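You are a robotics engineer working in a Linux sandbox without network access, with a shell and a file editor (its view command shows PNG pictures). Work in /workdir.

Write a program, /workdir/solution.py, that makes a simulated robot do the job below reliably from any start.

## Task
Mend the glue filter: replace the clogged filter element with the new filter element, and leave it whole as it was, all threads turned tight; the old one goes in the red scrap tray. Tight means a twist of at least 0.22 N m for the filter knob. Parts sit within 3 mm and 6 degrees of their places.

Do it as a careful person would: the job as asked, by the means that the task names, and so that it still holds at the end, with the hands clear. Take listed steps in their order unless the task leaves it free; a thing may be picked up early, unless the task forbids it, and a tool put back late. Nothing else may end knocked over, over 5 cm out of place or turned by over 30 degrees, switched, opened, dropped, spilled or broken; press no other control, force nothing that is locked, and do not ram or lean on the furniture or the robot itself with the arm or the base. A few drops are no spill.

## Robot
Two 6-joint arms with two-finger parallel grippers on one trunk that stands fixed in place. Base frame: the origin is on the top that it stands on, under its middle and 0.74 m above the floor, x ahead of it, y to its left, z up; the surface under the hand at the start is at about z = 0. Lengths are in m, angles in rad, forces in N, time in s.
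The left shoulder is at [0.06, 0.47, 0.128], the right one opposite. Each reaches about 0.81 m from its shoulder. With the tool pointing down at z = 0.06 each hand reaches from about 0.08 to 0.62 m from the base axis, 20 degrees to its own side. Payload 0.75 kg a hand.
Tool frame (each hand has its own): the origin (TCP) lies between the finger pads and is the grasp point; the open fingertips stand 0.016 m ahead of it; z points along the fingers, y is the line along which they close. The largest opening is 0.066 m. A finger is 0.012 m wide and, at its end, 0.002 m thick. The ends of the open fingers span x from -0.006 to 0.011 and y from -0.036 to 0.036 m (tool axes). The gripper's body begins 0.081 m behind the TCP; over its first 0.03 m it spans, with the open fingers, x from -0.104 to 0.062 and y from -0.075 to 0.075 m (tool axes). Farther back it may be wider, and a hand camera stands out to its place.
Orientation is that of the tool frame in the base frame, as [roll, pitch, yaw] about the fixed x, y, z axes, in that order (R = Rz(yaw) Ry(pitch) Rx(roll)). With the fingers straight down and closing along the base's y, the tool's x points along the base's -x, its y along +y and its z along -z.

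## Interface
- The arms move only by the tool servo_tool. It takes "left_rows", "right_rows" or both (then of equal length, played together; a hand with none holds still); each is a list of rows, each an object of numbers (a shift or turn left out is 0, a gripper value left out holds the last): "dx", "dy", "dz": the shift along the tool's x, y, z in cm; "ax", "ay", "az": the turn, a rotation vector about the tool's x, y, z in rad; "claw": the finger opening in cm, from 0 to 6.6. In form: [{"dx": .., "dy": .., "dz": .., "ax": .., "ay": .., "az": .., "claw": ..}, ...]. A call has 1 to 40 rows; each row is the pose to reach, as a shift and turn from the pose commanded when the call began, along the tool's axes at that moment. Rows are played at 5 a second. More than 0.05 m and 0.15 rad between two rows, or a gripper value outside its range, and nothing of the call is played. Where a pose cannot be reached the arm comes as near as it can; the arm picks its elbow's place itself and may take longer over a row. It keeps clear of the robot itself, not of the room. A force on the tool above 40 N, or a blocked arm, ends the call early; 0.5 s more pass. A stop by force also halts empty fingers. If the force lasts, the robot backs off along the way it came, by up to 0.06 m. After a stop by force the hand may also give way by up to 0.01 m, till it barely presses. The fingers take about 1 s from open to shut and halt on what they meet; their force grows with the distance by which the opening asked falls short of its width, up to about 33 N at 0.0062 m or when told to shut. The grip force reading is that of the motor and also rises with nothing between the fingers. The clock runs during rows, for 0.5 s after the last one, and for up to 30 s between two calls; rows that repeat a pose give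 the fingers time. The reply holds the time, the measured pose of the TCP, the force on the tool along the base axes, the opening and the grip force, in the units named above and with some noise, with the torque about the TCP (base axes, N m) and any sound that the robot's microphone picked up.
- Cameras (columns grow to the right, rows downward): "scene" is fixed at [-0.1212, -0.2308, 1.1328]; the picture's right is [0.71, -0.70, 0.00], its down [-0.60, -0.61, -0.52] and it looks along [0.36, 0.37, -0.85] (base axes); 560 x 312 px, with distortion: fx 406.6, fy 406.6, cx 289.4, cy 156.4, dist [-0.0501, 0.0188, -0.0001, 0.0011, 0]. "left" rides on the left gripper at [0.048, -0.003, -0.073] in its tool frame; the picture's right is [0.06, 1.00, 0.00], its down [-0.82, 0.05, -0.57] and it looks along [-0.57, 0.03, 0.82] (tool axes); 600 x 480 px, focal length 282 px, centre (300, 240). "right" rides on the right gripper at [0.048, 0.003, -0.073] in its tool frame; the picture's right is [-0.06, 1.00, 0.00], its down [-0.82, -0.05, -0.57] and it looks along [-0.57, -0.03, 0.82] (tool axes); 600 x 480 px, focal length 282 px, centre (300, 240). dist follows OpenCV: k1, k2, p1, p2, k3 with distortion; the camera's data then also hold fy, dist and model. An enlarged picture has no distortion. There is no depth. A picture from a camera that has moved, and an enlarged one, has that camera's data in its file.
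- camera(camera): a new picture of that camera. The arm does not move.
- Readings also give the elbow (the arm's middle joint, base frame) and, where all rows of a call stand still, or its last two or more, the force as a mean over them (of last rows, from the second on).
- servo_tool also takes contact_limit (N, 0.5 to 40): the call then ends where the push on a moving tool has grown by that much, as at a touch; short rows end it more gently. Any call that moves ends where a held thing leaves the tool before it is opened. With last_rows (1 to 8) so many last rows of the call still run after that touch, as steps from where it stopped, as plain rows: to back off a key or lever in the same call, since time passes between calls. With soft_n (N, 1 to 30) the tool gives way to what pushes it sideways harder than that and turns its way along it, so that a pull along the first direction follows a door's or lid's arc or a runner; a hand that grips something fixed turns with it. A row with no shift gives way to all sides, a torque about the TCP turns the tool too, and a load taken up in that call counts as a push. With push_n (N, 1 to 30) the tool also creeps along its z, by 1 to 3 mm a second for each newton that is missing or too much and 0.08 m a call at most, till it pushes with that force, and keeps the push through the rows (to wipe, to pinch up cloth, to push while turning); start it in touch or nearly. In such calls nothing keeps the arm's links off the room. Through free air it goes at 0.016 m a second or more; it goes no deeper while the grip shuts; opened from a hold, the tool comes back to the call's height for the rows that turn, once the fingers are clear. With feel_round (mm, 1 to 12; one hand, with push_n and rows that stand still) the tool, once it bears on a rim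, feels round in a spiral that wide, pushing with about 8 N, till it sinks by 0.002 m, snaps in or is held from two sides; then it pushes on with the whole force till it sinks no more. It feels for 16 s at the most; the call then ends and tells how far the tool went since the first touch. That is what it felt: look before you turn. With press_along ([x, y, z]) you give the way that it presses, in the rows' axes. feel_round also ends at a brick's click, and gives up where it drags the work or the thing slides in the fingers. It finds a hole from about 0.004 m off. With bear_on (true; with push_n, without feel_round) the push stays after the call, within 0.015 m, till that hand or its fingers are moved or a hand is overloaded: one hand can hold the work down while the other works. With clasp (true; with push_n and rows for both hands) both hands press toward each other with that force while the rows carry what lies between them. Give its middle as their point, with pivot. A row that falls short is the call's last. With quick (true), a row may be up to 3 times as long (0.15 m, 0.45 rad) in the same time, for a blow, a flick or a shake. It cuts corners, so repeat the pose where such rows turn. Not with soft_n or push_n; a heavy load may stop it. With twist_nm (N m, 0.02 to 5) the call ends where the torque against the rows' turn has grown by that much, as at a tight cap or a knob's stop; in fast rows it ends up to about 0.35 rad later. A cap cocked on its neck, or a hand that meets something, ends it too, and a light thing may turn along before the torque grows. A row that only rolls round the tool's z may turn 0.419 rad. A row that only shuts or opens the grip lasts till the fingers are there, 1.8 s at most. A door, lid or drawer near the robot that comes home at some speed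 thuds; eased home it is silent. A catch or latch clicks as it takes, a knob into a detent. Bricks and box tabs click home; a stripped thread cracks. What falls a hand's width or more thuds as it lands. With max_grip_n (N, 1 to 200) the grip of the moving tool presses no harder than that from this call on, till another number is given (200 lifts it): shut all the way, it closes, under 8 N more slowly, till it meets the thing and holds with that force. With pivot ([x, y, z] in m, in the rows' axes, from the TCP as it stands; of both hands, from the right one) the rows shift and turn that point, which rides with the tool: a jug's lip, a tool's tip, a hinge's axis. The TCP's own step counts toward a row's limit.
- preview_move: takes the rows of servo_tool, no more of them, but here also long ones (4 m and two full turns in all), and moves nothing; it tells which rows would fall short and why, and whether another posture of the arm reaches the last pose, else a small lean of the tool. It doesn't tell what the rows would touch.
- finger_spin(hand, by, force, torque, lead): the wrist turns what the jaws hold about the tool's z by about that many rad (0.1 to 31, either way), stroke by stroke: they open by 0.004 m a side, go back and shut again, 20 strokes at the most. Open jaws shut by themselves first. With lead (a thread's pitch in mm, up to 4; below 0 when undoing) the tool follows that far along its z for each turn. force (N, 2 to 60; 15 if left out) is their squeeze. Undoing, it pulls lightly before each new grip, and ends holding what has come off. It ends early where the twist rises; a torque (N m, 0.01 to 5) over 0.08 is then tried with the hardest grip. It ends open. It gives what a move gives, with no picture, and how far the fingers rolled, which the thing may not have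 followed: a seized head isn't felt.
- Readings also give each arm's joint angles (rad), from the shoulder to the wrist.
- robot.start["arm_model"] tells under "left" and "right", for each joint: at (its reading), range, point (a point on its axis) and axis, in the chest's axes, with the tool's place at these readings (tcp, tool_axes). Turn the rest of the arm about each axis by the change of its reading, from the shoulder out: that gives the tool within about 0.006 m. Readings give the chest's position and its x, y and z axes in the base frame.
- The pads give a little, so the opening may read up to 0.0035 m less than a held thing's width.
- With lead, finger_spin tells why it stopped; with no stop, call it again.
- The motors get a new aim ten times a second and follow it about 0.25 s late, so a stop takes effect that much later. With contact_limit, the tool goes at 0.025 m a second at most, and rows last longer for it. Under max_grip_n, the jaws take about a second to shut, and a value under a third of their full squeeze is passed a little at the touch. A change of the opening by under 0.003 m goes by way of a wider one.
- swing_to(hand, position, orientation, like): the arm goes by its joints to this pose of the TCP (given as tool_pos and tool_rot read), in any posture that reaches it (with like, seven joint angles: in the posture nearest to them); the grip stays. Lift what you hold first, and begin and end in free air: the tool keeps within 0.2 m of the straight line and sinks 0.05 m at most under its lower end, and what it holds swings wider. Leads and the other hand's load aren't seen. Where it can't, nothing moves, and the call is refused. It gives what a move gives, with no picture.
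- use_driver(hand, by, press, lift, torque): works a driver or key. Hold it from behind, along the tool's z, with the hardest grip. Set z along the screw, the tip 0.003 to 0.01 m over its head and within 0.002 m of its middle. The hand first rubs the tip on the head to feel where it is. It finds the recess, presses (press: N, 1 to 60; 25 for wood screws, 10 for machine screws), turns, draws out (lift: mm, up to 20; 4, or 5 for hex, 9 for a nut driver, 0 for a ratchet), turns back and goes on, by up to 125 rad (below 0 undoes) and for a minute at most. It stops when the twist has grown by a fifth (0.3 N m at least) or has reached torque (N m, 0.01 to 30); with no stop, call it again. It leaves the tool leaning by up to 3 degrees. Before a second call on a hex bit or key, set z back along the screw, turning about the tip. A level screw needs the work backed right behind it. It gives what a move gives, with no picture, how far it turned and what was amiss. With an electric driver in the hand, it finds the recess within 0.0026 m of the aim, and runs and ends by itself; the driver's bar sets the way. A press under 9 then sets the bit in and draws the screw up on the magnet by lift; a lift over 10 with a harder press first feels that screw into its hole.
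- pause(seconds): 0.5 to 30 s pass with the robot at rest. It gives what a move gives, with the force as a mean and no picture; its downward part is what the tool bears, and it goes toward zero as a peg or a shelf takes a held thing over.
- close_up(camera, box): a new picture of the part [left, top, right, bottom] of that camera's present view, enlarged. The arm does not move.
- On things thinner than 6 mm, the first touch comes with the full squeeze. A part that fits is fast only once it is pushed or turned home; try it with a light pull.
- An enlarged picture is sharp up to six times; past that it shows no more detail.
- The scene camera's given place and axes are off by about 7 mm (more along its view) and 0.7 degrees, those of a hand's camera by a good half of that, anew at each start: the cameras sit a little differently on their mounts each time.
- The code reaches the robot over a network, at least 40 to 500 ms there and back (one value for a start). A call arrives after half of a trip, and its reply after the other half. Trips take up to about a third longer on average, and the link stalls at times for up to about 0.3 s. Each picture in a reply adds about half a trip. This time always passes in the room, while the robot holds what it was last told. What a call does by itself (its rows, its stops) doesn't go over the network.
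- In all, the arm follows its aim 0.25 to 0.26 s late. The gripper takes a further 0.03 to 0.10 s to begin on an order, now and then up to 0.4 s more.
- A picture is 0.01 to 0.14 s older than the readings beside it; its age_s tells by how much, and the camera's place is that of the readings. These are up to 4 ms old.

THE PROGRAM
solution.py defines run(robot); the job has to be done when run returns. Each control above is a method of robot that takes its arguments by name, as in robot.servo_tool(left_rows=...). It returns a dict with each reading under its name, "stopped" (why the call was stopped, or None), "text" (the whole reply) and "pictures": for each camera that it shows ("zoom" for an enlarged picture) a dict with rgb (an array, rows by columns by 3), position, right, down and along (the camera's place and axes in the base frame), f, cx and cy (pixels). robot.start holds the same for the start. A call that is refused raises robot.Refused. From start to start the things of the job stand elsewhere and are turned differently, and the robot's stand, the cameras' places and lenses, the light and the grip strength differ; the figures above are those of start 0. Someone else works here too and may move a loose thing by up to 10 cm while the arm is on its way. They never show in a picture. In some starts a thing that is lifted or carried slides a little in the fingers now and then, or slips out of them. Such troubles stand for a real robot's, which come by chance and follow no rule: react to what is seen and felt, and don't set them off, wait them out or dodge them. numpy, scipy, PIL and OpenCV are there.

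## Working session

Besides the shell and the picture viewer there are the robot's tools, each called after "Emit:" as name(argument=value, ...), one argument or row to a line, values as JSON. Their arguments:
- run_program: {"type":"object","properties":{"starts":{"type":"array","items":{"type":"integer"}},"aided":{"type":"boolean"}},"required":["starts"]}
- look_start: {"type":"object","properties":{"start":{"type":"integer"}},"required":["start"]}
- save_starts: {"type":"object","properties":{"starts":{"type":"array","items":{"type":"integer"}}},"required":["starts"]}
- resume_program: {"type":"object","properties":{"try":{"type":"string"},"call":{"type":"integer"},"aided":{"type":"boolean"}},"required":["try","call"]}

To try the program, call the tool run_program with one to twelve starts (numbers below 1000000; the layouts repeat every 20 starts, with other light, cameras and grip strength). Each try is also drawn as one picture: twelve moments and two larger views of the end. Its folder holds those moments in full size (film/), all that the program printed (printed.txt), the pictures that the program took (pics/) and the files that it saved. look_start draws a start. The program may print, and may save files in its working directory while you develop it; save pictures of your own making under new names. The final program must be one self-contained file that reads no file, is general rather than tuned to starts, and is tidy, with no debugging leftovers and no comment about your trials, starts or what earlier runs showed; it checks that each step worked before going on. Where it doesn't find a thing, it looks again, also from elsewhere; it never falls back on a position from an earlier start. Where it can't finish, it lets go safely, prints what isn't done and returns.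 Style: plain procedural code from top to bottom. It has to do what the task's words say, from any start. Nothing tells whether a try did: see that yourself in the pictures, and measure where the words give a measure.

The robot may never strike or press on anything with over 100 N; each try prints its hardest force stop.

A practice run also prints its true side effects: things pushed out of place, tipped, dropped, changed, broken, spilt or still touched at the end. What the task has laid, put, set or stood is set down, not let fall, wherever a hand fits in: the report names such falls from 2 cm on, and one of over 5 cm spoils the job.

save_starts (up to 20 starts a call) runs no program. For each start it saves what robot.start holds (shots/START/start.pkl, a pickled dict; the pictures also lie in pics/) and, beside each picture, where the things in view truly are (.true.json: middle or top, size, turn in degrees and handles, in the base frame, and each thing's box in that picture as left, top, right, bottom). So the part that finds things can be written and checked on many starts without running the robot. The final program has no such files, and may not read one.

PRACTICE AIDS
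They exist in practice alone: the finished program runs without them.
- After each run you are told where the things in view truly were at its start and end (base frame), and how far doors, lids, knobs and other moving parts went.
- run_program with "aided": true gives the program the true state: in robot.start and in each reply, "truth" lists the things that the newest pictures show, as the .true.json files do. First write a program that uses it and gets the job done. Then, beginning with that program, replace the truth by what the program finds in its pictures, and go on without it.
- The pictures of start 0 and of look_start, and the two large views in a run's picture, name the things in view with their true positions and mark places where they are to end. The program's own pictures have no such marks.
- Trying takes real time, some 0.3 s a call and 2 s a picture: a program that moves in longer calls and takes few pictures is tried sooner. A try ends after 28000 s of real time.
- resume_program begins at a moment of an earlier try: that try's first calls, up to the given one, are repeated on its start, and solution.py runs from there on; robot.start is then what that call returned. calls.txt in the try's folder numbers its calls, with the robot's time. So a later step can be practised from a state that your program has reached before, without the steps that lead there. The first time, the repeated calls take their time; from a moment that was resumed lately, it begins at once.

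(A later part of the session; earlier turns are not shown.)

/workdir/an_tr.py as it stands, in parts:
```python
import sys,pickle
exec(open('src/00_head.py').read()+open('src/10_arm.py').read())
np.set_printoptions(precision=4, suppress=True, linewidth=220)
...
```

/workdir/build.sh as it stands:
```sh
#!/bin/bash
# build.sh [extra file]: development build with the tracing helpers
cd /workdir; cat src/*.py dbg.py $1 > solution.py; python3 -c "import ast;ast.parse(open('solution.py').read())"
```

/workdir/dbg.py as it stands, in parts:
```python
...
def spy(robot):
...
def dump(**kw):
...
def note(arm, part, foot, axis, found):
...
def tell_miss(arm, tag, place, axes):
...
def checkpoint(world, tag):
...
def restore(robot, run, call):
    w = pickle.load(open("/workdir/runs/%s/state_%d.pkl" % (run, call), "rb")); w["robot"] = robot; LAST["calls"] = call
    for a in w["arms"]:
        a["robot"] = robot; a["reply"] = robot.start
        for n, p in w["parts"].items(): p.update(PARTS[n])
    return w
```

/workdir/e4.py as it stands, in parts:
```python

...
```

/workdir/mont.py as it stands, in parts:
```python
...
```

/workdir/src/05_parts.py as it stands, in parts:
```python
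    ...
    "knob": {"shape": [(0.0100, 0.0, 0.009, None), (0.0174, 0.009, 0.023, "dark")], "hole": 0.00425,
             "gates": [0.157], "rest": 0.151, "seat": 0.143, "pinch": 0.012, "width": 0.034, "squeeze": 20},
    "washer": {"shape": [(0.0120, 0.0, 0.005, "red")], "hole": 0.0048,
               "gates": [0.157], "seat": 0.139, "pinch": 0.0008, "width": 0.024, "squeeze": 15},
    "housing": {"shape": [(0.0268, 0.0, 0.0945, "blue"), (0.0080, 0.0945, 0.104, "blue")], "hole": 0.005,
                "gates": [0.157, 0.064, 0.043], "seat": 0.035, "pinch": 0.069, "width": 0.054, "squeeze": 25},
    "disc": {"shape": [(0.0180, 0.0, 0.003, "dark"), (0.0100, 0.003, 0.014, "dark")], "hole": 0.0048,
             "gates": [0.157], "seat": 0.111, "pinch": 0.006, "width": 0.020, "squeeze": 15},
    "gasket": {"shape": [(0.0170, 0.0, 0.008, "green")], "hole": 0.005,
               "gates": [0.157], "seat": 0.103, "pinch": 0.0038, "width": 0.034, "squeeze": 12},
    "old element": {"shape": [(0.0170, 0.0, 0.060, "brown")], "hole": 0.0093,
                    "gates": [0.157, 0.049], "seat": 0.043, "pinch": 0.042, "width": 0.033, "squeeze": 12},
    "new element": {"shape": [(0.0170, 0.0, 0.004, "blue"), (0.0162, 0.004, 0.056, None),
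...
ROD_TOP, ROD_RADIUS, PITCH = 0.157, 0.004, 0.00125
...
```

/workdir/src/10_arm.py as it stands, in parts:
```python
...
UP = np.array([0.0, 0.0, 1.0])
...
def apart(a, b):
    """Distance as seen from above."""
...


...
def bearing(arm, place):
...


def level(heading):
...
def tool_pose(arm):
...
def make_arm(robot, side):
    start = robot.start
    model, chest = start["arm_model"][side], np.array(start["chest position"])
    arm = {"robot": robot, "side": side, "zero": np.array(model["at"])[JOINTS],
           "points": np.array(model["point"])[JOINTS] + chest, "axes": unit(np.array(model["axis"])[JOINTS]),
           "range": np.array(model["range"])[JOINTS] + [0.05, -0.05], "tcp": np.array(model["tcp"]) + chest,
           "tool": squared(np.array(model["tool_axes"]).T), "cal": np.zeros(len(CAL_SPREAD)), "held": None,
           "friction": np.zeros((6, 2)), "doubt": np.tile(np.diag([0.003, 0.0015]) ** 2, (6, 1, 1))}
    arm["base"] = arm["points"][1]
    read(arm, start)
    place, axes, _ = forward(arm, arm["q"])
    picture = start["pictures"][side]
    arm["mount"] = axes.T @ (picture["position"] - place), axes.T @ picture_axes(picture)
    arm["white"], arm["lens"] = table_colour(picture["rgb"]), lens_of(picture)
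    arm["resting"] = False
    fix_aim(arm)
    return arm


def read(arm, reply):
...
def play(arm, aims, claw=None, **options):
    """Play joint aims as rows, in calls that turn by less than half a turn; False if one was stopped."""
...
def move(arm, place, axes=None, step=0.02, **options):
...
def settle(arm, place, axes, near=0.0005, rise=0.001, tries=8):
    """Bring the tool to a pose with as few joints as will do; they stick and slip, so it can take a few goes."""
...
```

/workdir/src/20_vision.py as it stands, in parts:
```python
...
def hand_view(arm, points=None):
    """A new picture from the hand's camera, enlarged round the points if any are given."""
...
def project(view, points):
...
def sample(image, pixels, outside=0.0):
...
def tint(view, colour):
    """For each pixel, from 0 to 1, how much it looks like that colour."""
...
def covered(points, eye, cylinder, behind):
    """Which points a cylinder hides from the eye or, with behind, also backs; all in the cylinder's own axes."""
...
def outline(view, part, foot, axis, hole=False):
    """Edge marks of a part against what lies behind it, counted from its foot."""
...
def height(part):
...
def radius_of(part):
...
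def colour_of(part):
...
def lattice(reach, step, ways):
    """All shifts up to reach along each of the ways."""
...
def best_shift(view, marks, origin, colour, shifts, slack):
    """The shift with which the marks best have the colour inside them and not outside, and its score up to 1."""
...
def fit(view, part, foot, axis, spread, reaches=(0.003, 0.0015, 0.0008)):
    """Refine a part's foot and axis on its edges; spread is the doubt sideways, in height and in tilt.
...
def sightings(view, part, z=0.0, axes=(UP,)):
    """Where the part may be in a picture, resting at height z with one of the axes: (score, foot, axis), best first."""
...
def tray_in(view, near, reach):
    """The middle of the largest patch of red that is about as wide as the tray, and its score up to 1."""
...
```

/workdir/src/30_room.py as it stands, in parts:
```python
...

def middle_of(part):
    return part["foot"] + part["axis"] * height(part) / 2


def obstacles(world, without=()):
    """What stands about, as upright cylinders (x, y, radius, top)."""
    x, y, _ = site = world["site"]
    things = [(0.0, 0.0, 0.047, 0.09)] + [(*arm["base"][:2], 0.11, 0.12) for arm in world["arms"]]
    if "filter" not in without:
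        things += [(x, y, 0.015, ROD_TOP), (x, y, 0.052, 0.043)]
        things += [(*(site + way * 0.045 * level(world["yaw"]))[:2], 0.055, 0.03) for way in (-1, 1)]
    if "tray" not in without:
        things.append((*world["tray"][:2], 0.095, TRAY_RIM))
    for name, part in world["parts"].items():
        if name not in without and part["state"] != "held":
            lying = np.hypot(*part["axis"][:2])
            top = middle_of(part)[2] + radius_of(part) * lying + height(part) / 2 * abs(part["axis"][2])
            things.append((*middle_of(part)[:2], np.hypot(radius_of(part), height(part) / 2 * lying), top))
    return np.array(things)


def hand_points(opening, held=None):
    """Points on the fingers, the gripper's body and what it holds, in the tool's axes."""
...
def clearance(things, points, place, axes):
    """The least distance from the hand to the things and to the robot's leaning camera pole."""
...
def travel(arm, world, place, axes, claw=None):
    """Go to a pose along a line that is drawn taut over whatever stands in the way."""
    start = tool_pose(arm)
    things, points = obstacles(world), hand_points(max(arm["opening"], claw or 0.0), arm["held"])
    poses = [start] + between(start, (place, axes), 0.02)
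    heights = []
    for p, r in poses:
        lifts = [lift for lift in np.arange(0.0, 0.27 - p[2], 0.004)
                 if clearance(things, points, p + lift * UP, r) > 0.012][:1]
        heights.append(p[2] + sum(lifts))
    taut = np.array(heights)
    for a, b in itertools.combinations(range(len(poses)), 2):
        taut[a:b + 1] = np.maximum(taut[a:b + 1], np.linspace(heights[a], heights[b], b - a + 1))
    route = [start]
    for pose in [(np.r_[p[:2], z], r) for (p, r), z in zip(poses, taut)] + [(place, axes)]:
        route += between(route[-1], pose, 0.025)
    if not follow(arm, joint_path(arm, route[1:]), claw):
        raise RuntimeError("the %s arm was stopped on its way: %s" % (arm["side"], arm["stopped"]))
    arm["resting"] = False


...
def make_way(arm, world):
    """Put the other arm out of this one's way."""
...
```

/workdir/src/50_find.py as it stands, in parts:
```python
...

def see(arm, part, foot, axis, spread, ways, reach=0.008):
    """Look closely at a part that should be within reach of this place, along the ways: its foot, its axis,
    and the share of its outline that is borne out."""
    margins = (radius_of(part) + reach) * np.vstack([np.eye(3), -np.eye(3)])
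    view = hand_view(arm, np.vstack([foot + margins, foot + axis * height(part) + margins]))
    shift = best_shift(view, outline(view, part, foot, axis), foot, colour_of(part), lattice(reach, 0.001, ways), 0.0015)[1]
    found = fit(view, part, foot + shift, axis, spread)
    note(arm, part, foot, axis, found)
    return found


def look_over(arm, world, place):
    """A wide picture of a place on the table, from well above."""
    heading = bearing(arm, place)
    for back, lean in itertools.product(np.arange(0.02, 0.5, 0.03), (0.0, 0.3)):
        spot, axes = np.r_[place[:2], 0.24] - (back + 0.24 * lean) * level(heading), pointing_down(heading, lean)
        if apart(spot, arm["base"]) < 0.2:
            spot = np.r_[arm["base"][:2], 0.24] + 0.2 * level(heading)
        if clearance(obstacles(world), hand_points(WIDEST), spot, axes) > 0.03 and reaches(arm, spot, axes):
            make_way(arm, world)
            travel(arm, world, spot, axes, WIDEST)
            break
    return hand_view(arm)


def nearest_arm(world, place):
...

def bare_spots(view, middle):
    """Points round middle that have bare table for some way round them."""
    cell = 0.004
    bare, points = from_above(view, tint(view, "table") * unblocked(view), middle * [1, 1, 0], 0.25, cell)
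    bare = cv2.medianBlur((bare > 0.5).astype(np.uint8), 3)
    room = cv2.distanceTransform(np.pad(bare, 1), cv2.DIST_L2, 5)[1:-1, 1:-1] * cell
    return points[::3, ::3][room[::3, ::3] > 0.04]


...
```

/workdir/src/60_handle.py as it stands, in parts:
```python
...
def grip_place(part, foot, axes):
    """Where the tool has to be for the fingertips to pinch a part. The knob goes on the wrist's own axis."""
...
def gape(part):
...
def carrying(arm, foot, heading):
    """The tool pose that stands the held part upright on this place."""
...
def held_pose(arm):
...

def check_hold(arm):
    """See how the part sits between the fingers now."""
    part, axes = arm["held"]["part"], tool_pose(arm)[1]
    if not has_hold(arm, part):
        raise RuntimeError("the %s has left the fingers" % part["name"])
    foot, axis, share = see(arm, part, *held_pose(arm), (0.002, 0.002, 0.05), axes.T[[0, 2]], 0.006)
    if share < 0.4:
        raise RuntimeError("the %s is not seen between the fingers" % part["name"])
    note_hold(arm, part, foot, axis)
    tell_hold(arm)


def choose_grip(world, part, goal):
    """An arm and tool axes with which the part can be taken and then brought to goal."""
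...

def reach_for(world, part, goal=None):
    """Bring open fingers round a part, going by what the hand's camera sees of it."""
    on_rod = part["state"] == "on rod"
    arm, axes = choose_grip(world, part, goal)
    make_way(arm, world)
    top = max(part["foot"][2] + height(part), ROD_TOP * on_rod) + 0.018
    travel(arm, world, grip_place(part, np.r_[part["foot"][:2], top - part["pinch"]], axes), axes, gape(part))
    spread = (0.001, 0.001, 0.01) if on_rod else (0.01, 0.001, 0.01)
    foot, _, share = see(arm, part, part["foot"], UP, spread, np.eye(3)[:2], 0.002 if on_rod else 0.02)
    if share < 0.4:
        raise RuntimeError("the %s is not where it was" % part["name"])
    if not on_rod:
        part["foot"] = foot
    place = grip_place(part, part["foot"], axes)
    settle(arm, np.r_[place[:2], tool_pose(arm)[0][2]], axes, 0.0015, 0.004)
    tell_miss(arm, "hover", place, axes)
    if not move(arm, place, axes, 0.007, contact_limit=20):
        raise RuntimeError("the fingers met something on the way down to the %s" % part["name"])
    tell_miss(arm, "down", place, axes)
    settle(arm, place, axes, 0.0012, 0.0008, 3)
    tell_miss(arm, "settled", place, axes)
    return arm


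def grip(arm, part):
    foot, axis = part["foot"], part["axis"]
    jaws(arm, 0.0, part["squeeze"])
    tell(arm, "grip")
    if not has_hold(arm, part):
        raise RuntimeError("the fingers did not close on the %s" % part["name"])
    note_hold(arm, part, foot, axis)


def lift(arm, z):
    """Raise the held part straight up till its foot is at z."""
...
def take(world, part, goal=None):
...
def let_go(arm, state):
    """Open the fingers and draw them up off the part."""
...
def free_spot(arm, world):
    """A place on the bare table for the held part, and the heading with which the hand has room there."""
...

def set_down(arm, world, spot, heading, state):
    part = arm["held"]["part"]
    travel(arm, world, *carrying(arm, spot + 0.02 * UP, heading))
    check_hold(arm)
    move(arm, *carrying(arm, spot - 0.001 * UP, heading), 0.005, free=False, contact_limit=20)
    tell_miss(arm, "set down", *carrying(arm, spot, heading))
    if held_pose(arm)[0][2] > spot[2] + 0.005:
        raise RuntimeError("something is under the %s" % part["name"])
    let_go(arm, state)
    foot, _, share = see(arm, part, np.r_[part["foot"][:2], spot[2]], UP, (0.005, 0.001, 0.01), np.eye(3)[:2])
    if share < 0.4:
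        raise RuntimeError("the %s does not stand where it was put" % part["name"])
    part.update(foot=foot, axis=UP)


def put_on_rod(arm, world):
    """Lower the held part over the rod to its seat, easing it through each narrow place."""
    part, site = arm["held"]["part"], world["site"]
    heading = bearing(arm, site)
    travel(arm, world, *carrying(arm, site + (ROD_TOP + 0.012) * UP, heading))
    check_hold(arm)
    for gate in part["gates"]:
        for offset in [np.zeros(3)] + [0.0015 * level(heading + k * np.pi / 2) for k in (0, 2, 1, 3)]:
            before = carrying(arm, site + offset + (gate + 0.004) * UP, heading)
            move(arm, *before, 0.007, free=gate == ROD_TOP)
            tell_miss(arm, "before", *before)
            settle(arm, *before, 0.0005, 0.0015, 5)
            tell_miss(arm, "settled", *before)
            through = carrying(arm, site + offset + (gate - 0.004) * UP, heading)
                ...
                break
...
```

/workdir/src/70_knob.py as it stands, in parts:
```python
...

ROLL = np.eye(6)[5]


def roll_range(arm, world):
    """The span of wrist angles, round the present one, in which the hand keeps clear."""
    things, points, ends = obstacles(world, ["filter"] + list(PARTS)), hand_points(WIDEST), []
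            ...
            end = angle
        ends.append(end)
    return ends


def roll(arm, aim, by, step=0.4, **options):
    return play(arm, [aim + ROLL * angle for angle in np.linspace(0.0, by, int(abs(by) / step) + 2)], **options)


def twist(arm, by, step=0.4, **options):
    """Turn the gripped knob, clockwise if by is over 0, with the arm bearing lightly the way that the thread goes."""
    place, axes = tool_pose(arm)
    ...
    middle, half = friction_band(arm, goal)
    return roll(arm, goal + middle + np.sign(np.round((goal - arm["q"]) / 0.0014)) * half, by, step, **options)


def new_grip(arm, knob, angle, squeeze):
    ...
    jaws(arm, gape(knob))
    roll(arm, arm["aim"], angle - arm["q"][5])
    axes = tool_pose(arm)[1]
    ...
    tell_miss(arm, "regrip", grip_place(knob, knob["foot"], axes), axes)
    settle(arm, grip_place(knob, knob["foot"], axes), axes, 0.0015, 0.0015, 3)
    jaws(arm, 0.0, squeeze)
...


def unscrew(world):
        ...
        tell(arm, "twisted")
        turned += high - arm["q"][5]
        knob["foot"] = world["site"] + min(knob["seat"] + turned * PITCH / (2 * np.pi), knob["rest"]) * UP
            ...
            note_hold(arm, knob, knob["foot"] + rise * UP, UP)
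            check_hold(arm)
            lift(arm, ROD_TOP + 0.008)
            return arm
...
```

```bash
cd /workdir && python3 - <<'EOF'
s=open('src/10_arm.py').read()
s=s.replace('''    arm["base"] = arm["points"][1]
''','''    arm["base"], arm["clockwise"] = arm["points"][1], np.sign(arm["axes"][5] @ arm["tool"][:, 2])
''')
open('src/10_arm.py','w').write(s)
s=open('src/70_knob.py').read()
s=s.replace('''ROLL = np.eye(6)[5]


def roll_range(arm, world):
    """The span of wrist angles, round the present one, in which the hand keeps clear."""''','''def wrist(arm):
    """The wrist's angle, clockwise as seen from above."""
    return arm["clockwise"] * arm["q"][5]


def roll_range(arm, world):
    """The span of wrist angles, round the present one, in which the hand keeps clear."""''')
s=s.replace('''        ends.append(end)
    return ends''','''        ends.append(arm["clockwise"] * end)
    return sorted(ends)''')
s=s.replace('''    return play(arm, [aim + ROLL * angle for angle in np.linspace(0.0, by, int(abs(by) / step) + 2)], **options)''',
'''    angles = np.linspace(0.0, arm["clockwise"] * by, int(abs(by) / step) + 2)
    return play(arm, [aim + angle * np.eye(6)[5] for angle in angles], **options)''')
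s=s.replace('angle - arm["q"][5]','angle - wrist(arm)').replace('turned += high - arm["q"][5]','turned += high - wrist(arm)')
s=s.replace("axes, 0.0015, 0.0015, 3)","axes, 0.002, 0.002, 3)")
open('src/70_knob.py','w').write(s)
s=open('src/60_handle.py').read()
s=s.replace("settle(arm, place, axes, 0.0012, 0.0008, 3)","settle(arm, place, axes, 0.0015, 0.0015, 4)")
open('src/60_handle.py','w').write(s)
s=open('dbg.py').read()
s=s.replace('''a["reply"] = robot.start''','''a["reply"] = robot.start; a["clockwise"] = np.sign(a["axes"][5] @ a["tool"][:, 2])''')
open('dbg.py','w').write(s)
EOF
./build.sh e4.py
```

```text
(no output)
```

Emit:
resume_program(
  try="016_start0",
  call=40,
  aided=true,
)

```text
start 0: the program ran to its end; ended at 297 s after 91 calls; force stops 0; side effects: ft bowl is still touched; picture: runs/019_start0/film.png
truly, at the start (base frame, m): new filter element middle [0.262, 0.026, 0.03], turned -3.0 degrees; filter housing middle [0.148, 0.02, 0.087], turned -90.0 degrees; filter knob middle [0.148, 0.02, 0.155], turned -90.0 degrees; red scrap tray top [0.248, 0.3, 0.004], turned -90.0 degrees; red scrap tray middle [0.248, 0.3, 0.018], turned -90.0 degrees
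truly, at the end (base frame, m): new filter element middle [0.262, 0.026, 0.03], turned -3.0 degrees; end disc middle [0.148, 0.02, 0.118], turned -90.0 degrees; filter housing middle [0.026, 0.184, 0.073], turned -109.0 degrees; fibre washer middle [0.073, 0.25, 0.003], turned -99.0 degrees; filter knob middle [0.046, 0.195, 0.012], turned -176.0 degrees; clogged filter element middle [0.148, 0.02, 0.073], turned -90.0 degrees; red scrap tray top [0.248, 0.3, 0.004], turned -90.0 degrees; red scrap tray middle [0.248, 0.3, 0.018], turned -90.0 degrees
2] share 0.73 TRUE [0.111, 0.189, 0.012] foot [0.0, 0.023] tilt 0
== knob off: call 110
  see #112 washer on rod foot [139.2  17.  137.3] moved [ 0.2 -0.6 -1.7] tilt [ 0.1 -0.3] share 0.81 TRUE [0.148, 0.02, 0.141] foot [0.139, 0.144] tilt 0
   hover left t 252.4 miss [-0.4 -0.1 37. ] deg [-0.2  0.1 -0.1] F [-0.2, 2.5, -1.9]
   down left t 256.5 miss [-0.3  0.9 -1.1] deg [ 0.2  0.  -0.1] F [-0.9, 2.8, -1.9]
   settled left t 256.5 miss [-0.3  0.9 -1.1] deg [ 0.2  0.  -0.1] F [-0.9, 2.8, -1.9]
grip left t 258.4 p [139.2  15.7 154.6] tilt [0.01 0.11] w 22.8 g 13.3 F [-0.4, -1.2, 0.9] M [0.06, 0.07, 0.01] 
  see #115 washer held foot [138.9  16.7 137. ] moved [-0.1 -0.8 -2. ] tilt [ 1. -2.] share 0.79 TRUE [0.148, 0.02, 0.141] foot [0.139, 0.144] tilt 0
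  hold [ 1.  -0.1 17.6] [-2.   0.6]
lifted left t 261.1 p [139.2  15.2 182.7] tilt [ 0.04 -0.11] w 22.8 g 13.2 F [0.4, -1.5, -0.2] M [-0.02, 0.04, -0.01] 
  see #118 washer held foot [ 68.  247.   19.2] moved [-0.1 -0.1 -0.9] tilt [-0.5  1.6] share 0.97 TRUE [0.074, 0.249, 0.024] foot [0.021, 0.027] tilt 2
  hold [ 1.  -0.2 18.5] [-0.5  0.3]
   set down left t 269.1 miss [-0.4  0.4 -1. ] deg [ 0.2 -0.   0. ] F [0.9, 0.8, -0.6]
  see #122 washer on table foot [ 67.2 248.   -1.9] moved [ 0.  -0.2 -1.9] tilt [ 0.  -0.4] share 0.97 TRUE [0.073, 0.25, 0.003] foot [0.0, 0.005] tilt 0
== washer off: call 122
  see #124 housing on rod foot [139.   17.6  35.3] moved [-0.   0.   0.3] tilt [ 0.1 -0. ] share 0.63 TRUE [0.148, 0.02, 0.087] foot [0.035, 0.139] tilt 0
   hover left t 277.5 miss [-0.7 -0.3 70.6] deg [0.1 0.2 0. ] F [0.2, -2.5, 1.0]
   down left t 282.9 miss [0.3 0.3 0.2] deg [ 0.2  0.  -0.2] F [-1.8, 3.9, -1.3]
   settled left t 282.9 miss [0.3 0.3 0.2] deg [ 0.2  0.  -0.2] F [-1.8, 3.9, -1.3]
grip left t 284.3 p [139.7  15.  120.1] tilt [-0.02  0.16] w 52.7 g 23.1 F [0.8, 0.0, 0.1] M [0.0, 0.02, -0.01] 
  see #127 housing held foot [138.9  17.5  35.1] moved [-0.1 -0.   0.1] tilt [ 0.  -0.1] share 0.73 TRUE [0.148, 0.02, 0.087] foot [0.035, 0.139] tilt 0
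  hold [ 2.3 -0.4 85. ] [0. 0.]
lifted left t 289.6 p [139.6  15.2 248.2] tilt [0.04 0.53] w 52.7 g 22.3 F [-0.1, 2.6, -4.2] M [-0.09, 0.02, -0.02] 
  see #130 housing held foot [ 20.8 185.5  23.2] moved [ 0.1 -0.1  0. ] tilt [-0.1  0.6] share 0.76 TRUE [0.028, 0.187, 0.075] foot [0.023, 0.127] tilt 1
  hold [ 2.2 -0.3 85. ] [ 0. -0.]
   set down left t 297.1 miss [-1.  -3.6  5.5] deg [-1.6  0.2 -0.5] F [-1.4, -1.1, 9.1]
FAILED something is under the housing
```

```bash
cd /workdir && head -48 runs/019_start0/printed.txt | cut -c1-200; python3 mont.py v/a.png 4 0.7 runs/019_start0/pics/*.png runs/016_start0/pics/040_*.png
```

```text
  see #42 knob on rod foot [138.9  17.7 143.2] moved [-0.2  0.1  0.2] tilt [ 0.1 -0.3] share 0.72 TRUE [0.148, 0.02, 0.155] foot [0.143, 0.166] tilt 0
   hover left t 121.1 miss [-0.1  0.2 29.2] deg [-0.1 -0.  -0.3] F [-0.4, 2.1, -1.6]
   down left t 124.8 miss [-0.  -0.4 -2.5] deg [0.4 0.  0.1] F [-1.3, 2.3, -2.7]
   settled left t 127.0 miss [-0.2 -0.5  0.3] deg [ 0. -0.  0.] F [1.1, -1.2, 0.5]
range -2.80433 2.80433
   regrip left t 131.2 miss [ 0.6 -1.1  1.2] deg [ 0.1 -0.1 -0. ] F [-0.3, 1.7, -0.2]
twisted left t 137.3 p [139.5  16.3 173.4] tilt [-0.11  0.31] w 35.2 g 18.6 F [-0.1, 3.1, 0.1] M [0.05, 0.15, -0.03] 
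turned 5.6 rise -0.0 left t 139.2 p [139.5  16.3 173.4] tilt [-0.04  0.36] w 35.2 g 17.5 F [-0.5, 3.3, -2.3] M [-0.16, -0.1, 0.05] 
   regrip left t 145.5 miss [ 1.  -1.3  2.1] deg [0.3 0.1 0. ] F [0.1, 0.3, 0.1]
twisted left t 153.8 p [139.6  16.1 172.1] tilt [0.   0.31] w 34.3 g 19.0 F [-1.8, 4.0, -7.1] M [-0.14, 0.15, -0.04] 
turned 11.2 rise 0.0 left t 155.7 p [139.6  16.1 172.1] tilt [-0.05  0.39] w 34.3 g 19.1 F [0.2, 3.5, -7.4] M [-0.13, 0.04, 0.07] 
   regrip left t 162.3 miss [ 1.  -1.3  0. ] deg [ 0.3 -0.   0. ] F [0.2, -0.3, -0.3]
twisted left t 168.5 p [139.5  16.2 174.7] tilt [-0.17  0.32] w 34.3 g 19.1 F [0.0, 2.8, -4.2] M [0.09, 0.2, -0.03] 
turned 16.8 rise 0.0 left t 170.3 p [139.5  16.2 174.7] tilt [-0.16  0.38] w 34.3 g 19.2 F [-0.5, 0.2, -4.2] M [-0.03, -0.03, 0.03] 
   regrip left t 176.7 miss [ 1.3 -1.2  0.7] deg [0.3 0.2 0. ] F [1.0, 0.6, -0.9]
twisted left t 182.9 p [139.4  16.3 176.4] tilt [-0.37  0.48] w 35.2 g 18.3 F [-1.1, 4.6, -8.9] M [-0.16, 0.13, -0.05] 
turned 22.4 rise 0.0 left t 184.8 p [139.4  16.3 176.4] tilt [-0.4   0.66] w 35.2 g 17.8 F [-1.2, 3.1, -10.9] M [-0.25, -0.12, 0.07] 
   regrip left t 191.1 miss [ 1.1 -1.5  1.8] deg [ 0.6  0.5 -0. ] F [0.6, 0.0, -0.5]
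twisted left t 197.5 p [139.5  16.1 178.7] tilt [-0.52  0.69] w 34.3 g 18.8 F [-0.7, 3.2, -7.4] M [-0.12, -0.02, -0.08] 
turned 28.0 rise 0.0 left t 199.3 p [139.6  16.1 178.7] tilt [-0.6   0.88] w 34.3 g 18.5 F [-1.0, 1.8, -6.0] M [-0.1, -0.04, 0.03] 
   regrip left t 205.6 miss [ 0.7 -1.4  2.9] deg [0.8 0.7 0. ] F [-0.9, 2.0, -1.6]
twisted left t 214.1 p [139.7  17.3 177.7] tilt [0.07 0.05] w 34.7 g 17.9 F [-1.0, 2.5, -3.4] M [-0.06, -0.08, -0.05] 
turned 33.6 rise 0.0 left t 216.0 p [139.7  17.3 177.7] tilt [-0.04  0.13] w 34.7 g 17.7 F [-0.7, 1.2, -6.5] M [-0.05, 0.01, -0.06] 
   regrip left t 222.5 miss [ 1.1 -0.5  0.8] deg [-0.1  0.2  0. ] F [0.4, -2.6, 0.7]
twisted left t 228.5 p [139.2  16.1 181.2] tilt [-0.17 -0.02] w 35.2 g 19.1 F [-0.6, 2.0, -1.8] M [-0.01, -0.03, 0.03] 
turned 39.2 rise 3.8 left t 230.4 p [139.5  15.6 184.9] tilt [-0.09 -0.2 ] w 35.2 g 19.0 F [0.3, -4.0, 2.4] M [0.18, 0.04, 0.01] 
  see #102 knob held foot [139.6  16.3 155.5] moved [ 0.6 -1.2  0.9] tilt [-0.2  0.8] share 0.79 TRUE [0.148, 0.019, 0.168] foot [0.157, 0.18] tilt 0
  hold [-0.8  0.  29.5] [-0.5  0.4]
lifted left t 232.6 p [139.8  15.2 195.7] tilt [-0.11 -0.32] w 35.2 g 18.8 F [1.3, -3.7, 2.0] M [0.15, 0.07, -0.01] 
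  see #106 knob held foot [102.4 187.9  19.5] moved [-0.5  0.5 -0.4] tilt [ 0.8 -0.7] share 0.78 TRUE [0.11, 0.19, 0.032] foot [0.02, 0.044] tilt 1
  hold [-0.2 -0.4 29.9] [-1.3  0.8]
   set down left t 244.6 miss [ 0.8 -0.6 -0.9] deg [ 0.1 -0.  -0.2] F [0.7, -2.7, 2.7]
  see #110 knob on table foot [104.1 187.3   0. ] moved [-0.3  0.2  0. ] tilt [ 0.3 -0.2] share 0.73 TRUE [0.111, 0.189, 0.012] foot [0.0, 0.023] tilt 0
== knob off: call 110
  see #112 washer on rod foot [139.2  17.  137.3] moved [ 0.2 -0.6 -1.7] tilt [ 0.1 -0.3] share 0.81 TRUE [0.148, 0.02, 0.141] foot [0.139, 0.144] tilt 0
   hover left t 252.4 miss [-0.4 -0.1 37. ] deg [-0.2  0.1 -0.1] F [-0.2, 2.5, -1.9]
   down left t 256.5 miss [-0.3  0.9 -1.1] deg [ 0.2  0.  -0.1] F [-0.9, 2.8, -1.9]
   settled left t 256.5 miss [-0.3  0.9 -1.1] deg [ 0.2  0.  -0.1] F [-0.9, 2.8, -1.9]
grip left t 258.4 p [139.2  15.7 154.6] tilt [0.01 0.11] w 22.8 g 13.3 F [-0.4, -1.2, 0.9] M [0.06, 0.07, 0.01] 
  see #115 washer held foot [138.9  16.7 137. ] moved [-0.1 -0.8 -2. ] tilt [ 1. -2.] share 0.79 TRUE [0.148, 0.02, 0.141] foot [0.139, 0.144] tilt 0
  hold [ 1.  -0.1 17.6] [-2.   0.6]
lifted left t 261.1 p [139.2  15.2 182.7] tilt [ 0.04 -0.11] w 22.8 g 13.2 F [0.4, -1.5, -0.2] M [-0.02, 0.04, -0.01] 
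  see #118 washer held foot [ 68.  247.   19.2] moved [-0.1 -0.1 -0.9] tilt [-0.5  1.6] share 0.97 TRUE [0.074, 0.249, 0.024] foot [0.021, 0.027] tilt 2
  hold [ 1.  -0.2 18.5] [-0.5  0.3]
   set down left t 269.1 miss [-0.4  0.4 -1. ] deg [ 0.2 -0.   0. ] F [0.9, 0.8, -0.6]
  see #122 washer on table foot [ 67.2 248.   -1.9] moved [ 0.  -0.2 -1.9] tilt [ 0.  -0.4] share 0.97 TRUE [0.073, 0.25, 0.003] foot [0.0, 0.005] tilt 0
== washer off: call 122
  see #124 housing on rod foot [139.   17.6  35.3] moved [-0.   0.   0.3] tilt [ 0.1 -0. ] share 0.63 TRUE [0.148, 0.02, 0.087] foot [0.035, 0.139] tilt 0Traceback (most recent call last):
  File "/workdir/mont.py", line 14, in <module>
    mont(sys.argv[4:],sys.argv[1],int(sys.argv[2]),float(sys.argv[3]))
    ~~~~^^^^^^^^^^^^^^^^^^^^^^^^^^^^^^^^^^^^^^^^^^^^^^^^^^^^^^^^^^^^^^
  File "/workdir/mont.py", line 4, in mont
    ims=[Image.open(f).convert('RGB') if isinstance(f,str) else Image.fromarray(f) for f in files]
         ~~~~~~~~~~^^^
    fp = builtins.open(filename, "rb")
FileNotFoundError: [Errno 2] No such file or directory: 'runs/016_start0/pics/040_*.png'
```

View /workdir/v/a.png

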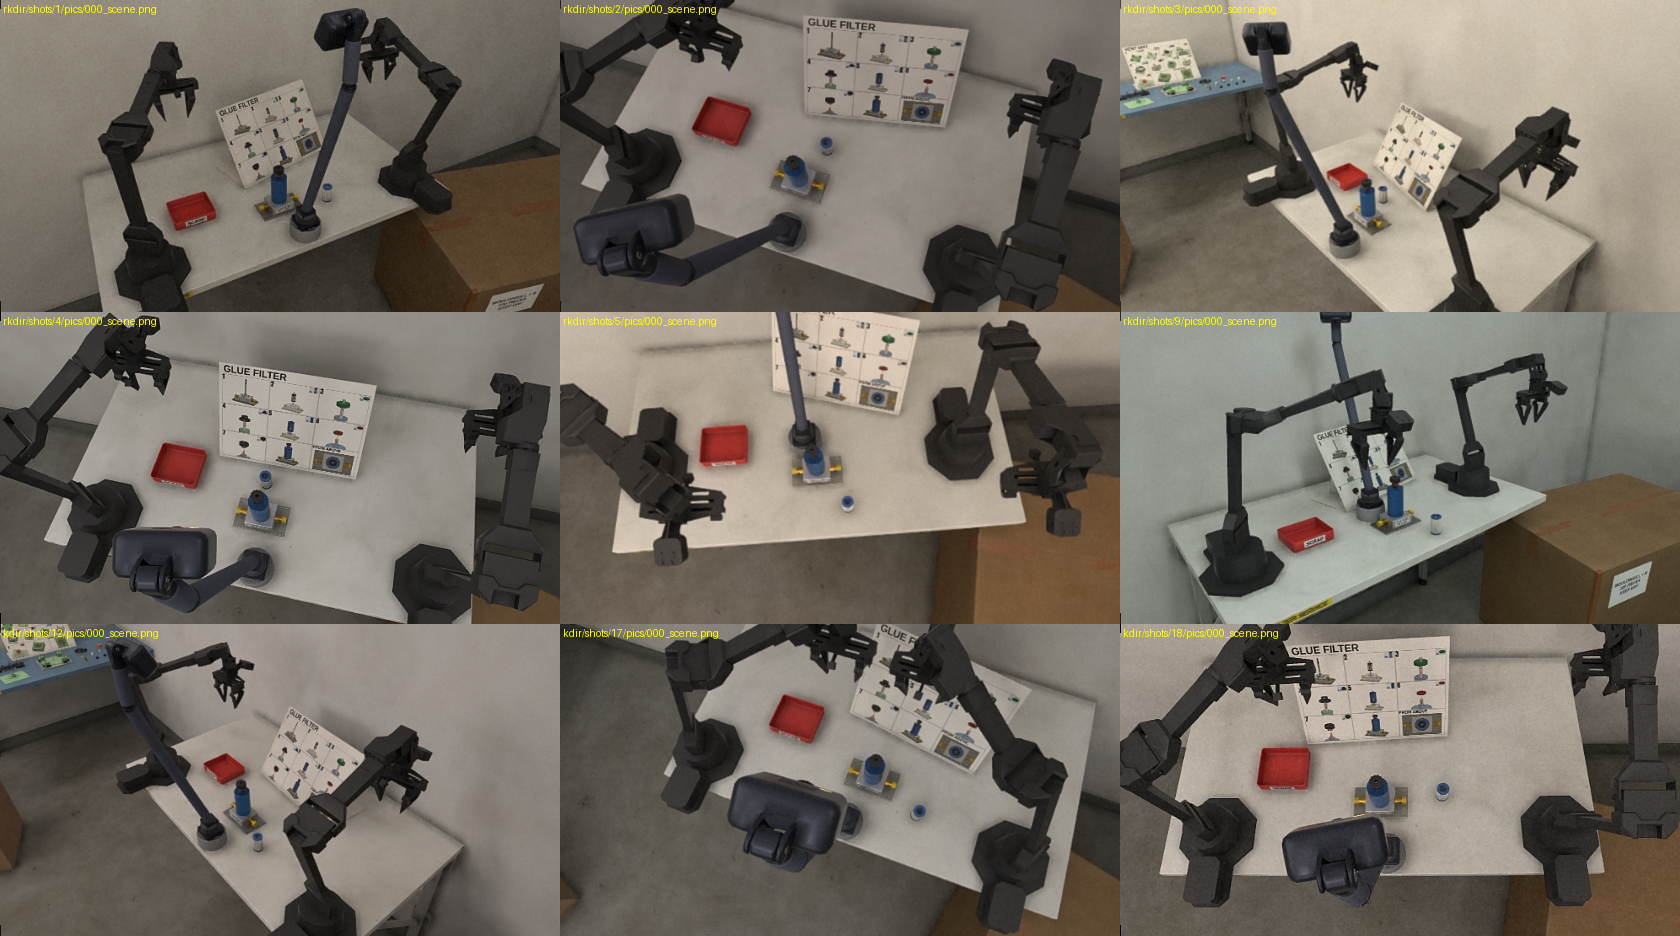

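```bash
cd /workdir && ls runs/016_start0/pics | tail -5; python3 mont.py v/a.png 4 0.7 runs/019_start0/pics/*.png $(ls runs/016_start0/pics/*left.png | tail -1) runs/019_start0/film/11*
```

```text
052_zoom.png
055_left.json
055_left.png
057_zoom.json
057_zoom.png
```

View /workdir/v/a.png

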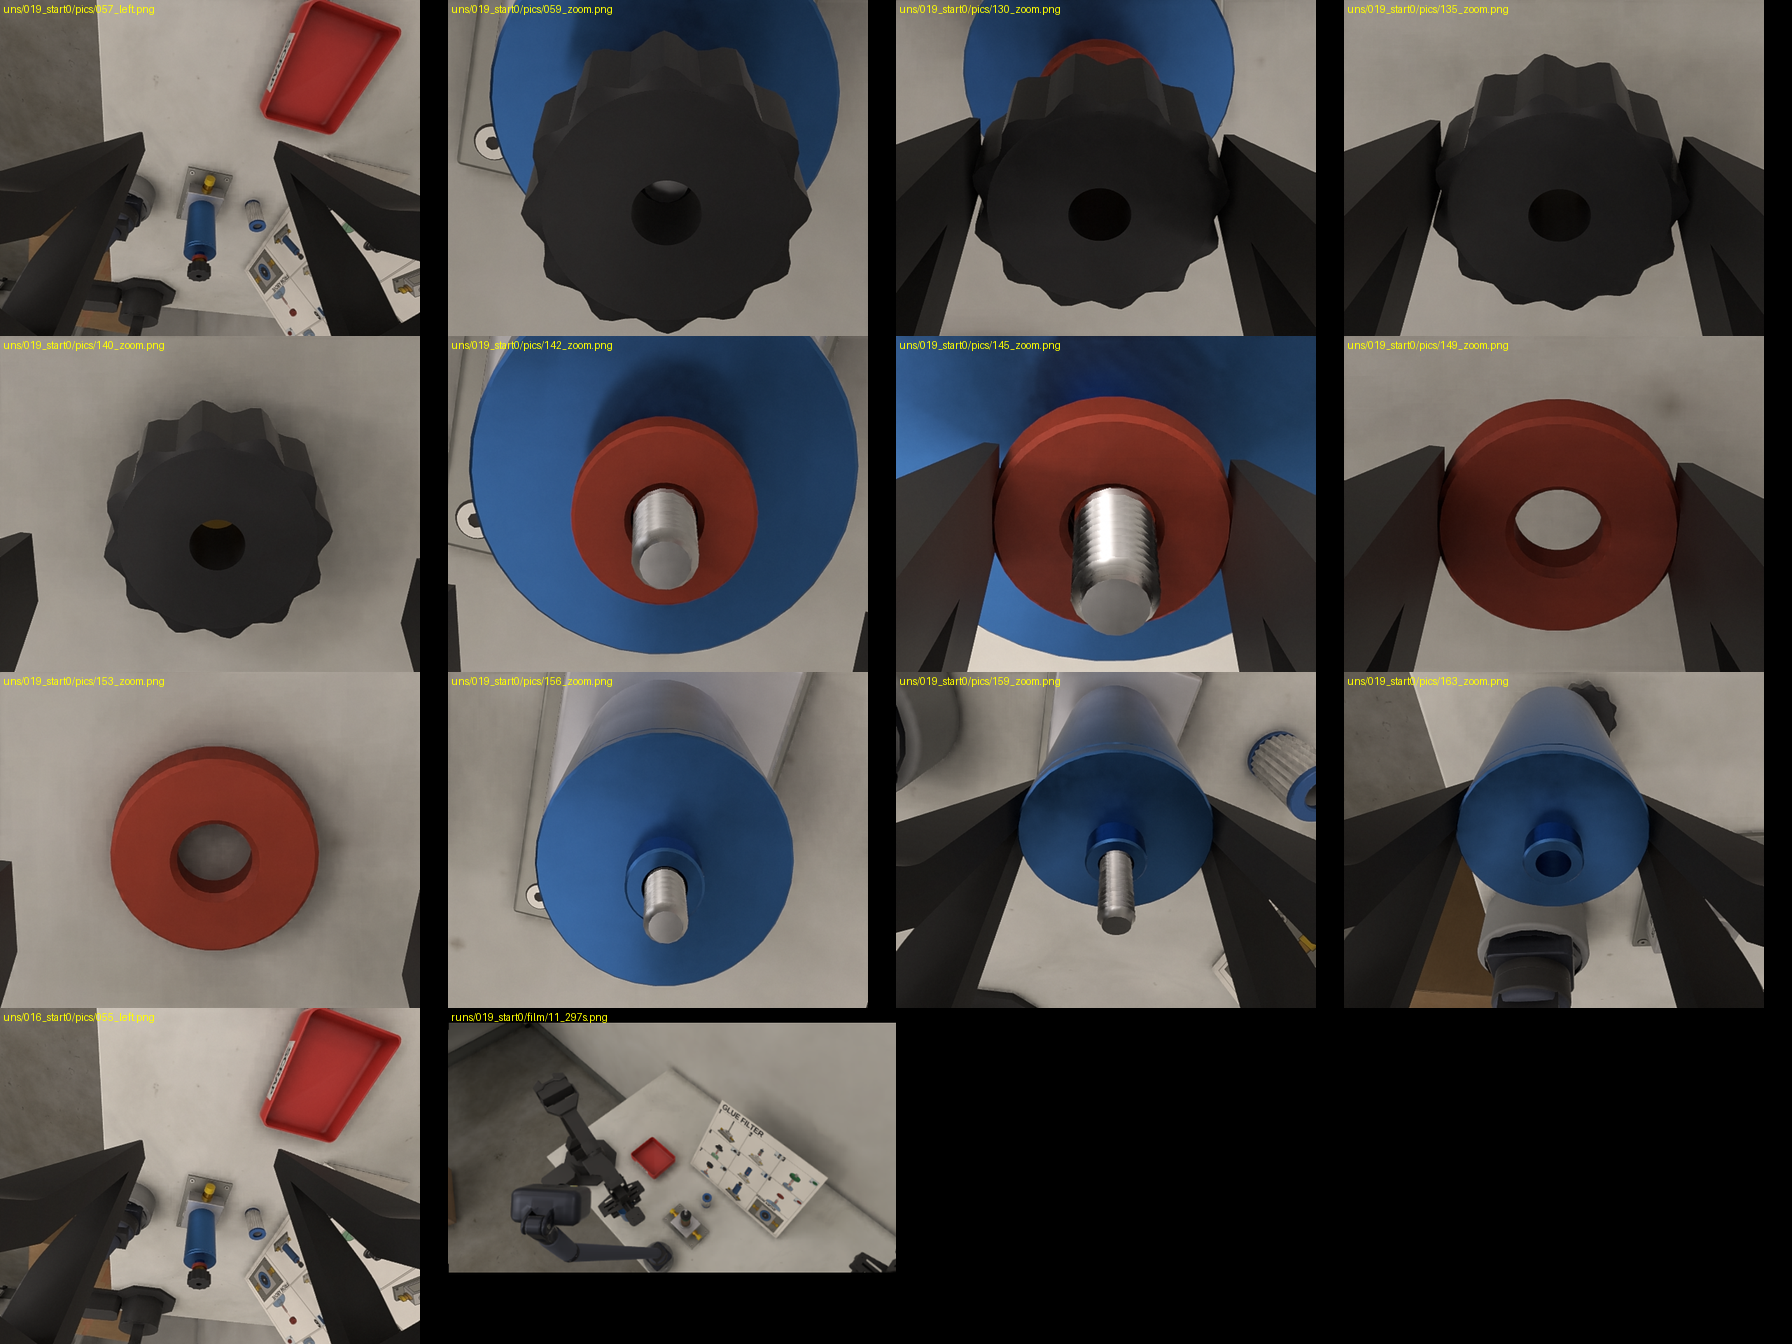

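```bash
cd /workdir && python3 - <<'EOF'
s=open('src/30_room.py').read()
s=s.replace('''        if name not in without and part["state"] != "held":''','''        if name not in without and part["state"] not in ("held", "missing"):''')
s=s.replace('''    """Go to a pose along a line that is drawn taut over whatever stands in the way."""''',
'''    """Go to a pose along a line that is drawn taut over whatever stands in the way. Away from its ends it also
    keeps above anything that may have been moved there."""''')
s=s.replace('''        lifts = [lift for lift in np.arange(0.0, 0.27 - p[2], 0.004)
''','''        floor = min(CRUISE, 3 * apart(p, start[0]), 3 * apart(p, place)) - np.min(p[2] + points @ r[2])
        lifts = [lift for lift in np.arange(max(floor, 0.0), 0.28 - p[2], 0.004)
''')
s=s.replace('''def middle_of(part):''','''CRUISE = 0.12


def middle_of(part):''')
open('src/30_room.py','w').write(s)

s=open('src/50_find.py').read()
a=s.index('def see('); b=s.index('def look_over')
s=s[:a]+'''def see(arm, part, foot, axis, spread, ways, reach=0.008, view=None):
    """Look closely at a part that should be within reach of this place, along the ways: its foot, its axis,
    and the share of its outline that is borne out."""
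    margins = (radius_of(part) + reach) * np.vstack([np.eye(3), -np.eye(3)])
    view = view or hand_view(arm, np.vstack([foot + margins, foot + axis * height(part) + margins]))
    shifts = lattice(reach, 0.001, ways)
    shift = best_shift(view, outline(view, part, foot, axis), foot, colour_of(part), shifts, 0.0015)[1]
    found = fit(view, part, foot + shift, axis, spread)
    note(arm, part, foot, axis, found)
    return found


def take_stock(world, view):
    """Note where a picture shows the loose parts, which may have been moved since they were last seen."""
    parts, found = world["parts"].values(), []
    for part in parts:
        if part["state"] in ("on table", "missing"):
            found += [(score, dict(part, foot=foot, axis=axis)) for score, foot, axis in sightings(view, part)
                      if score > 0.55 and (part["state"] == "missing" or apart(foot, part["foot"]) < 0.15)]
    noted = []
    for score, seen in sorted(found, key=lambda sighting: -sighting[0]):
        others = [other for other in parts if other["name"] != seen["name"] and other["state"] not in ("held", "missing")]
        if seen["name"] not in noted and all(apart(middle_of(seen), middle_of(other)) > 0.02 for other in others):
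            print("  stock", seen["name"], round(score, 2), np.round(seen["foot"] * 1000), np.round(1000 * apart(seen["foot"], world["parts"][seen["name"]]["foot"]), 1))
            world["parts"][seen["name"]].update(seen, state="on table")
            noted.append(seen["name"])
    return noted


'''+s[b:]
s=s.replace('''def bare_spots(''','''def find(world, part):
    """Look for a part from above where it last was, and then from all round there."""
    last = part["foot"] * [1, 1, 0]
    part["state"] = "missing"
    for place in [last] + [last + reach * level(angle) for reach in (0.13, 0.28) for angle in np.arange(6) * np.pi / 3]:
        if part["name"] in take_stock(world, look_over(nearest_arm(world, place), world, place)):
            return
    raise RuntimeError("the %s is nowhere to be seen" % part["name"])


def bare_spots(''')
open('src/50_find.py','w').write(s)

s=open('src/60_handle.py').read()
s=s.replace('def check_hold(arm):','def check_hold(arm, view=None):').replace('axes.T[[0, 2]], 0.006)','axes.T[[0, 2]], 0.008, view)')
a=s.index('def reach_for('); b=s.index('def grip(')
s=s[:a]+'''def hover(arm, world, part, axes, z):
    """Bring the open fingertips to this height over a part."""
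    make_way(arm, world)
    travel(arm, world, grip_place(part, np.r_[part["foot"][:2], z - part["pinch"]], axes), axes, gape(part))


def come_over(world, part, goal):
    """Bring a hand high over a loose part, till a picture shows it and its neighbours where they are thought to be."""
    for _ in range(6):
        arm, axes = choose_grip(world, part, goal)
        hover(arm, world, part, axes, max(CRUISE, height(part) + 0.05))
        before = obstacles(world)
        if part["name"] not in take_stock(world, hand_view(arm)):
            find(world, part)
        elif before.shape == obstacles(world).shape and np.abs(before - obstacles(world)).max() < 0.006:
            return arm, axes
    raise RuntimeError("the %s does not stay where it is" % part["name"])


def reach_for(world, part, goal=None):
    """Bring open fingers round a part, going by what the hand's camera sees of it."""
    if part["state"] == "on rod":
        arm, axes = choose_grip(world, part, goal)
        hover(arm, world, part, axes, max(part["foot"][2] + height(part), ROD_TOP) + 0.018)
        share = see(arm, part, part["foot"], UP, (0.001, 0.001, 0.01), [UP], 0.002)[2]
    else:
        arm, axes = come_over(world, part, goal)
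        hover(arm, world, part, axes, height(part) + 0.018)
        foot, _, share = see(arm, part, part["foot"] * [1, 1, 0], UP, (0.005, 0.001, 0.01), np.eye(3)[:2])
        part["foot"] = foot * [1, 1, 0]
    if share < 0.4:
        raise RuntimeError("the %s is not where it was" % part["name"])
    place = grip_place(part, part["foot"], axes)
    settle(arm, np.r_[place[:2], tool_pose(arm)[0][2]], axes, 0.002, 0.004)
    tell_miss(arm, "hover", place, axes)
    if not move(arm, place + 0.0005 * UP, axes, 0.007, free=False, contact_limit=20):
        raise RuntimeError("the fingers met something on the way down to the %s" % part["name"])
    tell_miss(arm, "down", place, axes)
    settle(arm, place, axes, 0.0015, 0.0015, 4)
    tell_miss(arm, "settled", place, axes)
    return arm


'''+s[b:]
a=s.index('def set_down('); b=s.index('def put_on_rod(')
s=s[:a]+'''def is_bare(arm, view, spot):
    """Whether all that can be seen of the table round this spot, past the held part, is bare."""
    part, foot = arm["held"]["part"], held_pose(arm)[0]
    shifts = lattice(0.05, 0.002, np.eye(3)[:2])
    points = spot + shifts[np.linalg.norm(shifts, axis=1) < radius_of(part) + 0.018]
    hull = (radius_of(part) + 0.003, -0.003, height(part), None)
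    pixels = project(view, points[~covered(points - foot, view["eye"] - foot, hull, False)])[None]
    print("  bare", pixels.shape[1], len(points), np.sum(sample(tint(view, "table"), pixels, 1.0) < 0.3))
    return np.sum(sample(tint(view, "table"), pixels, 1.0) < 0.3) < 20


def look_down(arm, world, spot, heading):
    """Carry the held part to where the camera looks past it at this spot, and take a picture."""
    travel(arm, world, *carrying(arm, np.r_[spot[:2], CRUISE] + 0.03 * level(heading), heading))
    view = hand_view(arm)
    check_hold(arm, view)
    take_stock(world, view)
    return view


def set_down(arm, world, spot, heading, state):
    part = arm["held"]["part"]
    travel(arm, world, *carrying(arm, spot + 0.02 * UP, heading))
    move(arm, *carrying(arm, spot - 0.0005 * UP, heading), 0.005, free=False, contact_limit=15)
    tell_miss(arm, "set down", *carrying(arm, spot, heading))
    if held_pose(arm)[0][2] > spot[2] + 0.006:
        raise RuntimeError("something is under the %s" % part["name"])
    let_go(arm, state)
    foot, _, share = see(arm, part, np.r_[part["foot"][:2], spot[2]], UP, (0.005, 0.001, 0.01), np.eye(3)[:2])
    if share < 0.4:
        raise RuntimeError("the %s does not stand where it was put" % part["name"])
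    part.update(foot=foot, axis=UP)


def put_aside(arm, world):
    for _ in range(5):
        spot, heading = free_spot(arm, world)
        view = look_down(arm, world, spot, heading)
        room = clearance(obstacles(world), hand_points(gape(arm["held"]["part"]), arm["held"]), *carrying(arm, spot, heading))
        if room > 0.008 and is_bare(arm, view, spot):
            return set_down(arm, world, spot, heading, "on table")
        world["spots"] = world["spots"][np.linalg.norm(world["spots"] - spot, axis=1) > 0.02]
    raise RuntimeError("no place is free for the %s" % arm["held"]["part"]["name"])


def put_in_tray(arm, world):
    for _ in range(4):
        heading = bearing(arm, world["tray"])
        score, tray = tray_in(look_down(arm, world, world["tray"], heading), world["tray"], 0.1)
        print("  tray", score, tray, world["tray"])
        moved, world["tray"] = apart(tray, world["tray"]), tray
        if score > 0.6 and moved < 0.015:
            return set_down(arm, world, tray, heading, "in tray")
    raise RuntimeError("the tray is not where it was")


'''+s[b:]
s=s.replace('''    check_hold(arm)
    lift(arm, ROD_TOP + 0.008 if on_rod else 0.02)''','''    check_hold(arm)
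    lift(arm, ROD_TOP + 0.008 if on_rod else 0.015)''')
open('src/60_handle.py','w').write(s)

s=open('src/70_knob.py').read()
s=s.replace('''def twist(arm, by, step=0.4, **options):
    """Turn the gripped knob, clockwise if by is over 0, with the arm bearing lightly the way that the thread goes."""''',
'''def twist(arm, by, step=0.4, **options):
    """Turn the gripped knob, clockwise if by is over 0, with the arm bearing lightly the way that the thread goes."""''')
s=s.replace('''np.sign(np.round((goal - arm["q"]) / 0.0014)) * half, by''','''0.5 * np.sign(np.round((goal - arm["q"]) / 0.0014)) * half, by''')
open('src/70_knob.py','w').write(s)
s=open('src/05_parts.py').read()
s=s.replace('"width": 0.034, "squeeze": 20','"width": 0.035, "squeeze": 25').replace('"width": 0.024, "squeeze": 15','"width": 0.024, "squeeze": 20').replace('"width": 0.054, "squeeze": 25','"width": 0.054, "squeeze": 30').replace('"width": 0.020, "squeeze": 15','"width": 0.020, "squeeze": 25').replace('"width": 0.034, "squeeze": 12','"width": 0.034, "squeeze": 15').replace('"width": 0.033, "squeeze": 12','"width": 0.033, "squeeze": 18')
open('src/05_parts.py','w').write(s)
EOF
cat > e4.py <<'EOF'

def run(robot):
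    spy(robot)
    world = restore(robot, "019_start0", 122)
    try:
        P = world["parts"]
        for n in ("housing", "disc", "gasket"):
            put_aside(take(world, P[n]), world); checkpoint(world, n + " off")
        put_in_tray(take(world, P["old element"], world["tray"] + CRUISE * UP), world); checkpoint(world, "old off")
        for n in ("new element", "gasket", "disc", "housing", "washer", "knob"):
            arm = take(world, P[n], world["site"] + (ROD_TOP + 0.012) * UP)
            put_on_rod(arm, world); checkpoint(world, n + " on")
    except RuntimeError as e:
        print("FAILED", e)
    finally: dump(site=world["site"], arms={a["side"]: {k: v for k, v in a.items() if k not in ("robot", "views", "reply")} for a in world["arms"]})
EOF
./build.sh e4.py
```

```text
(no output)
```

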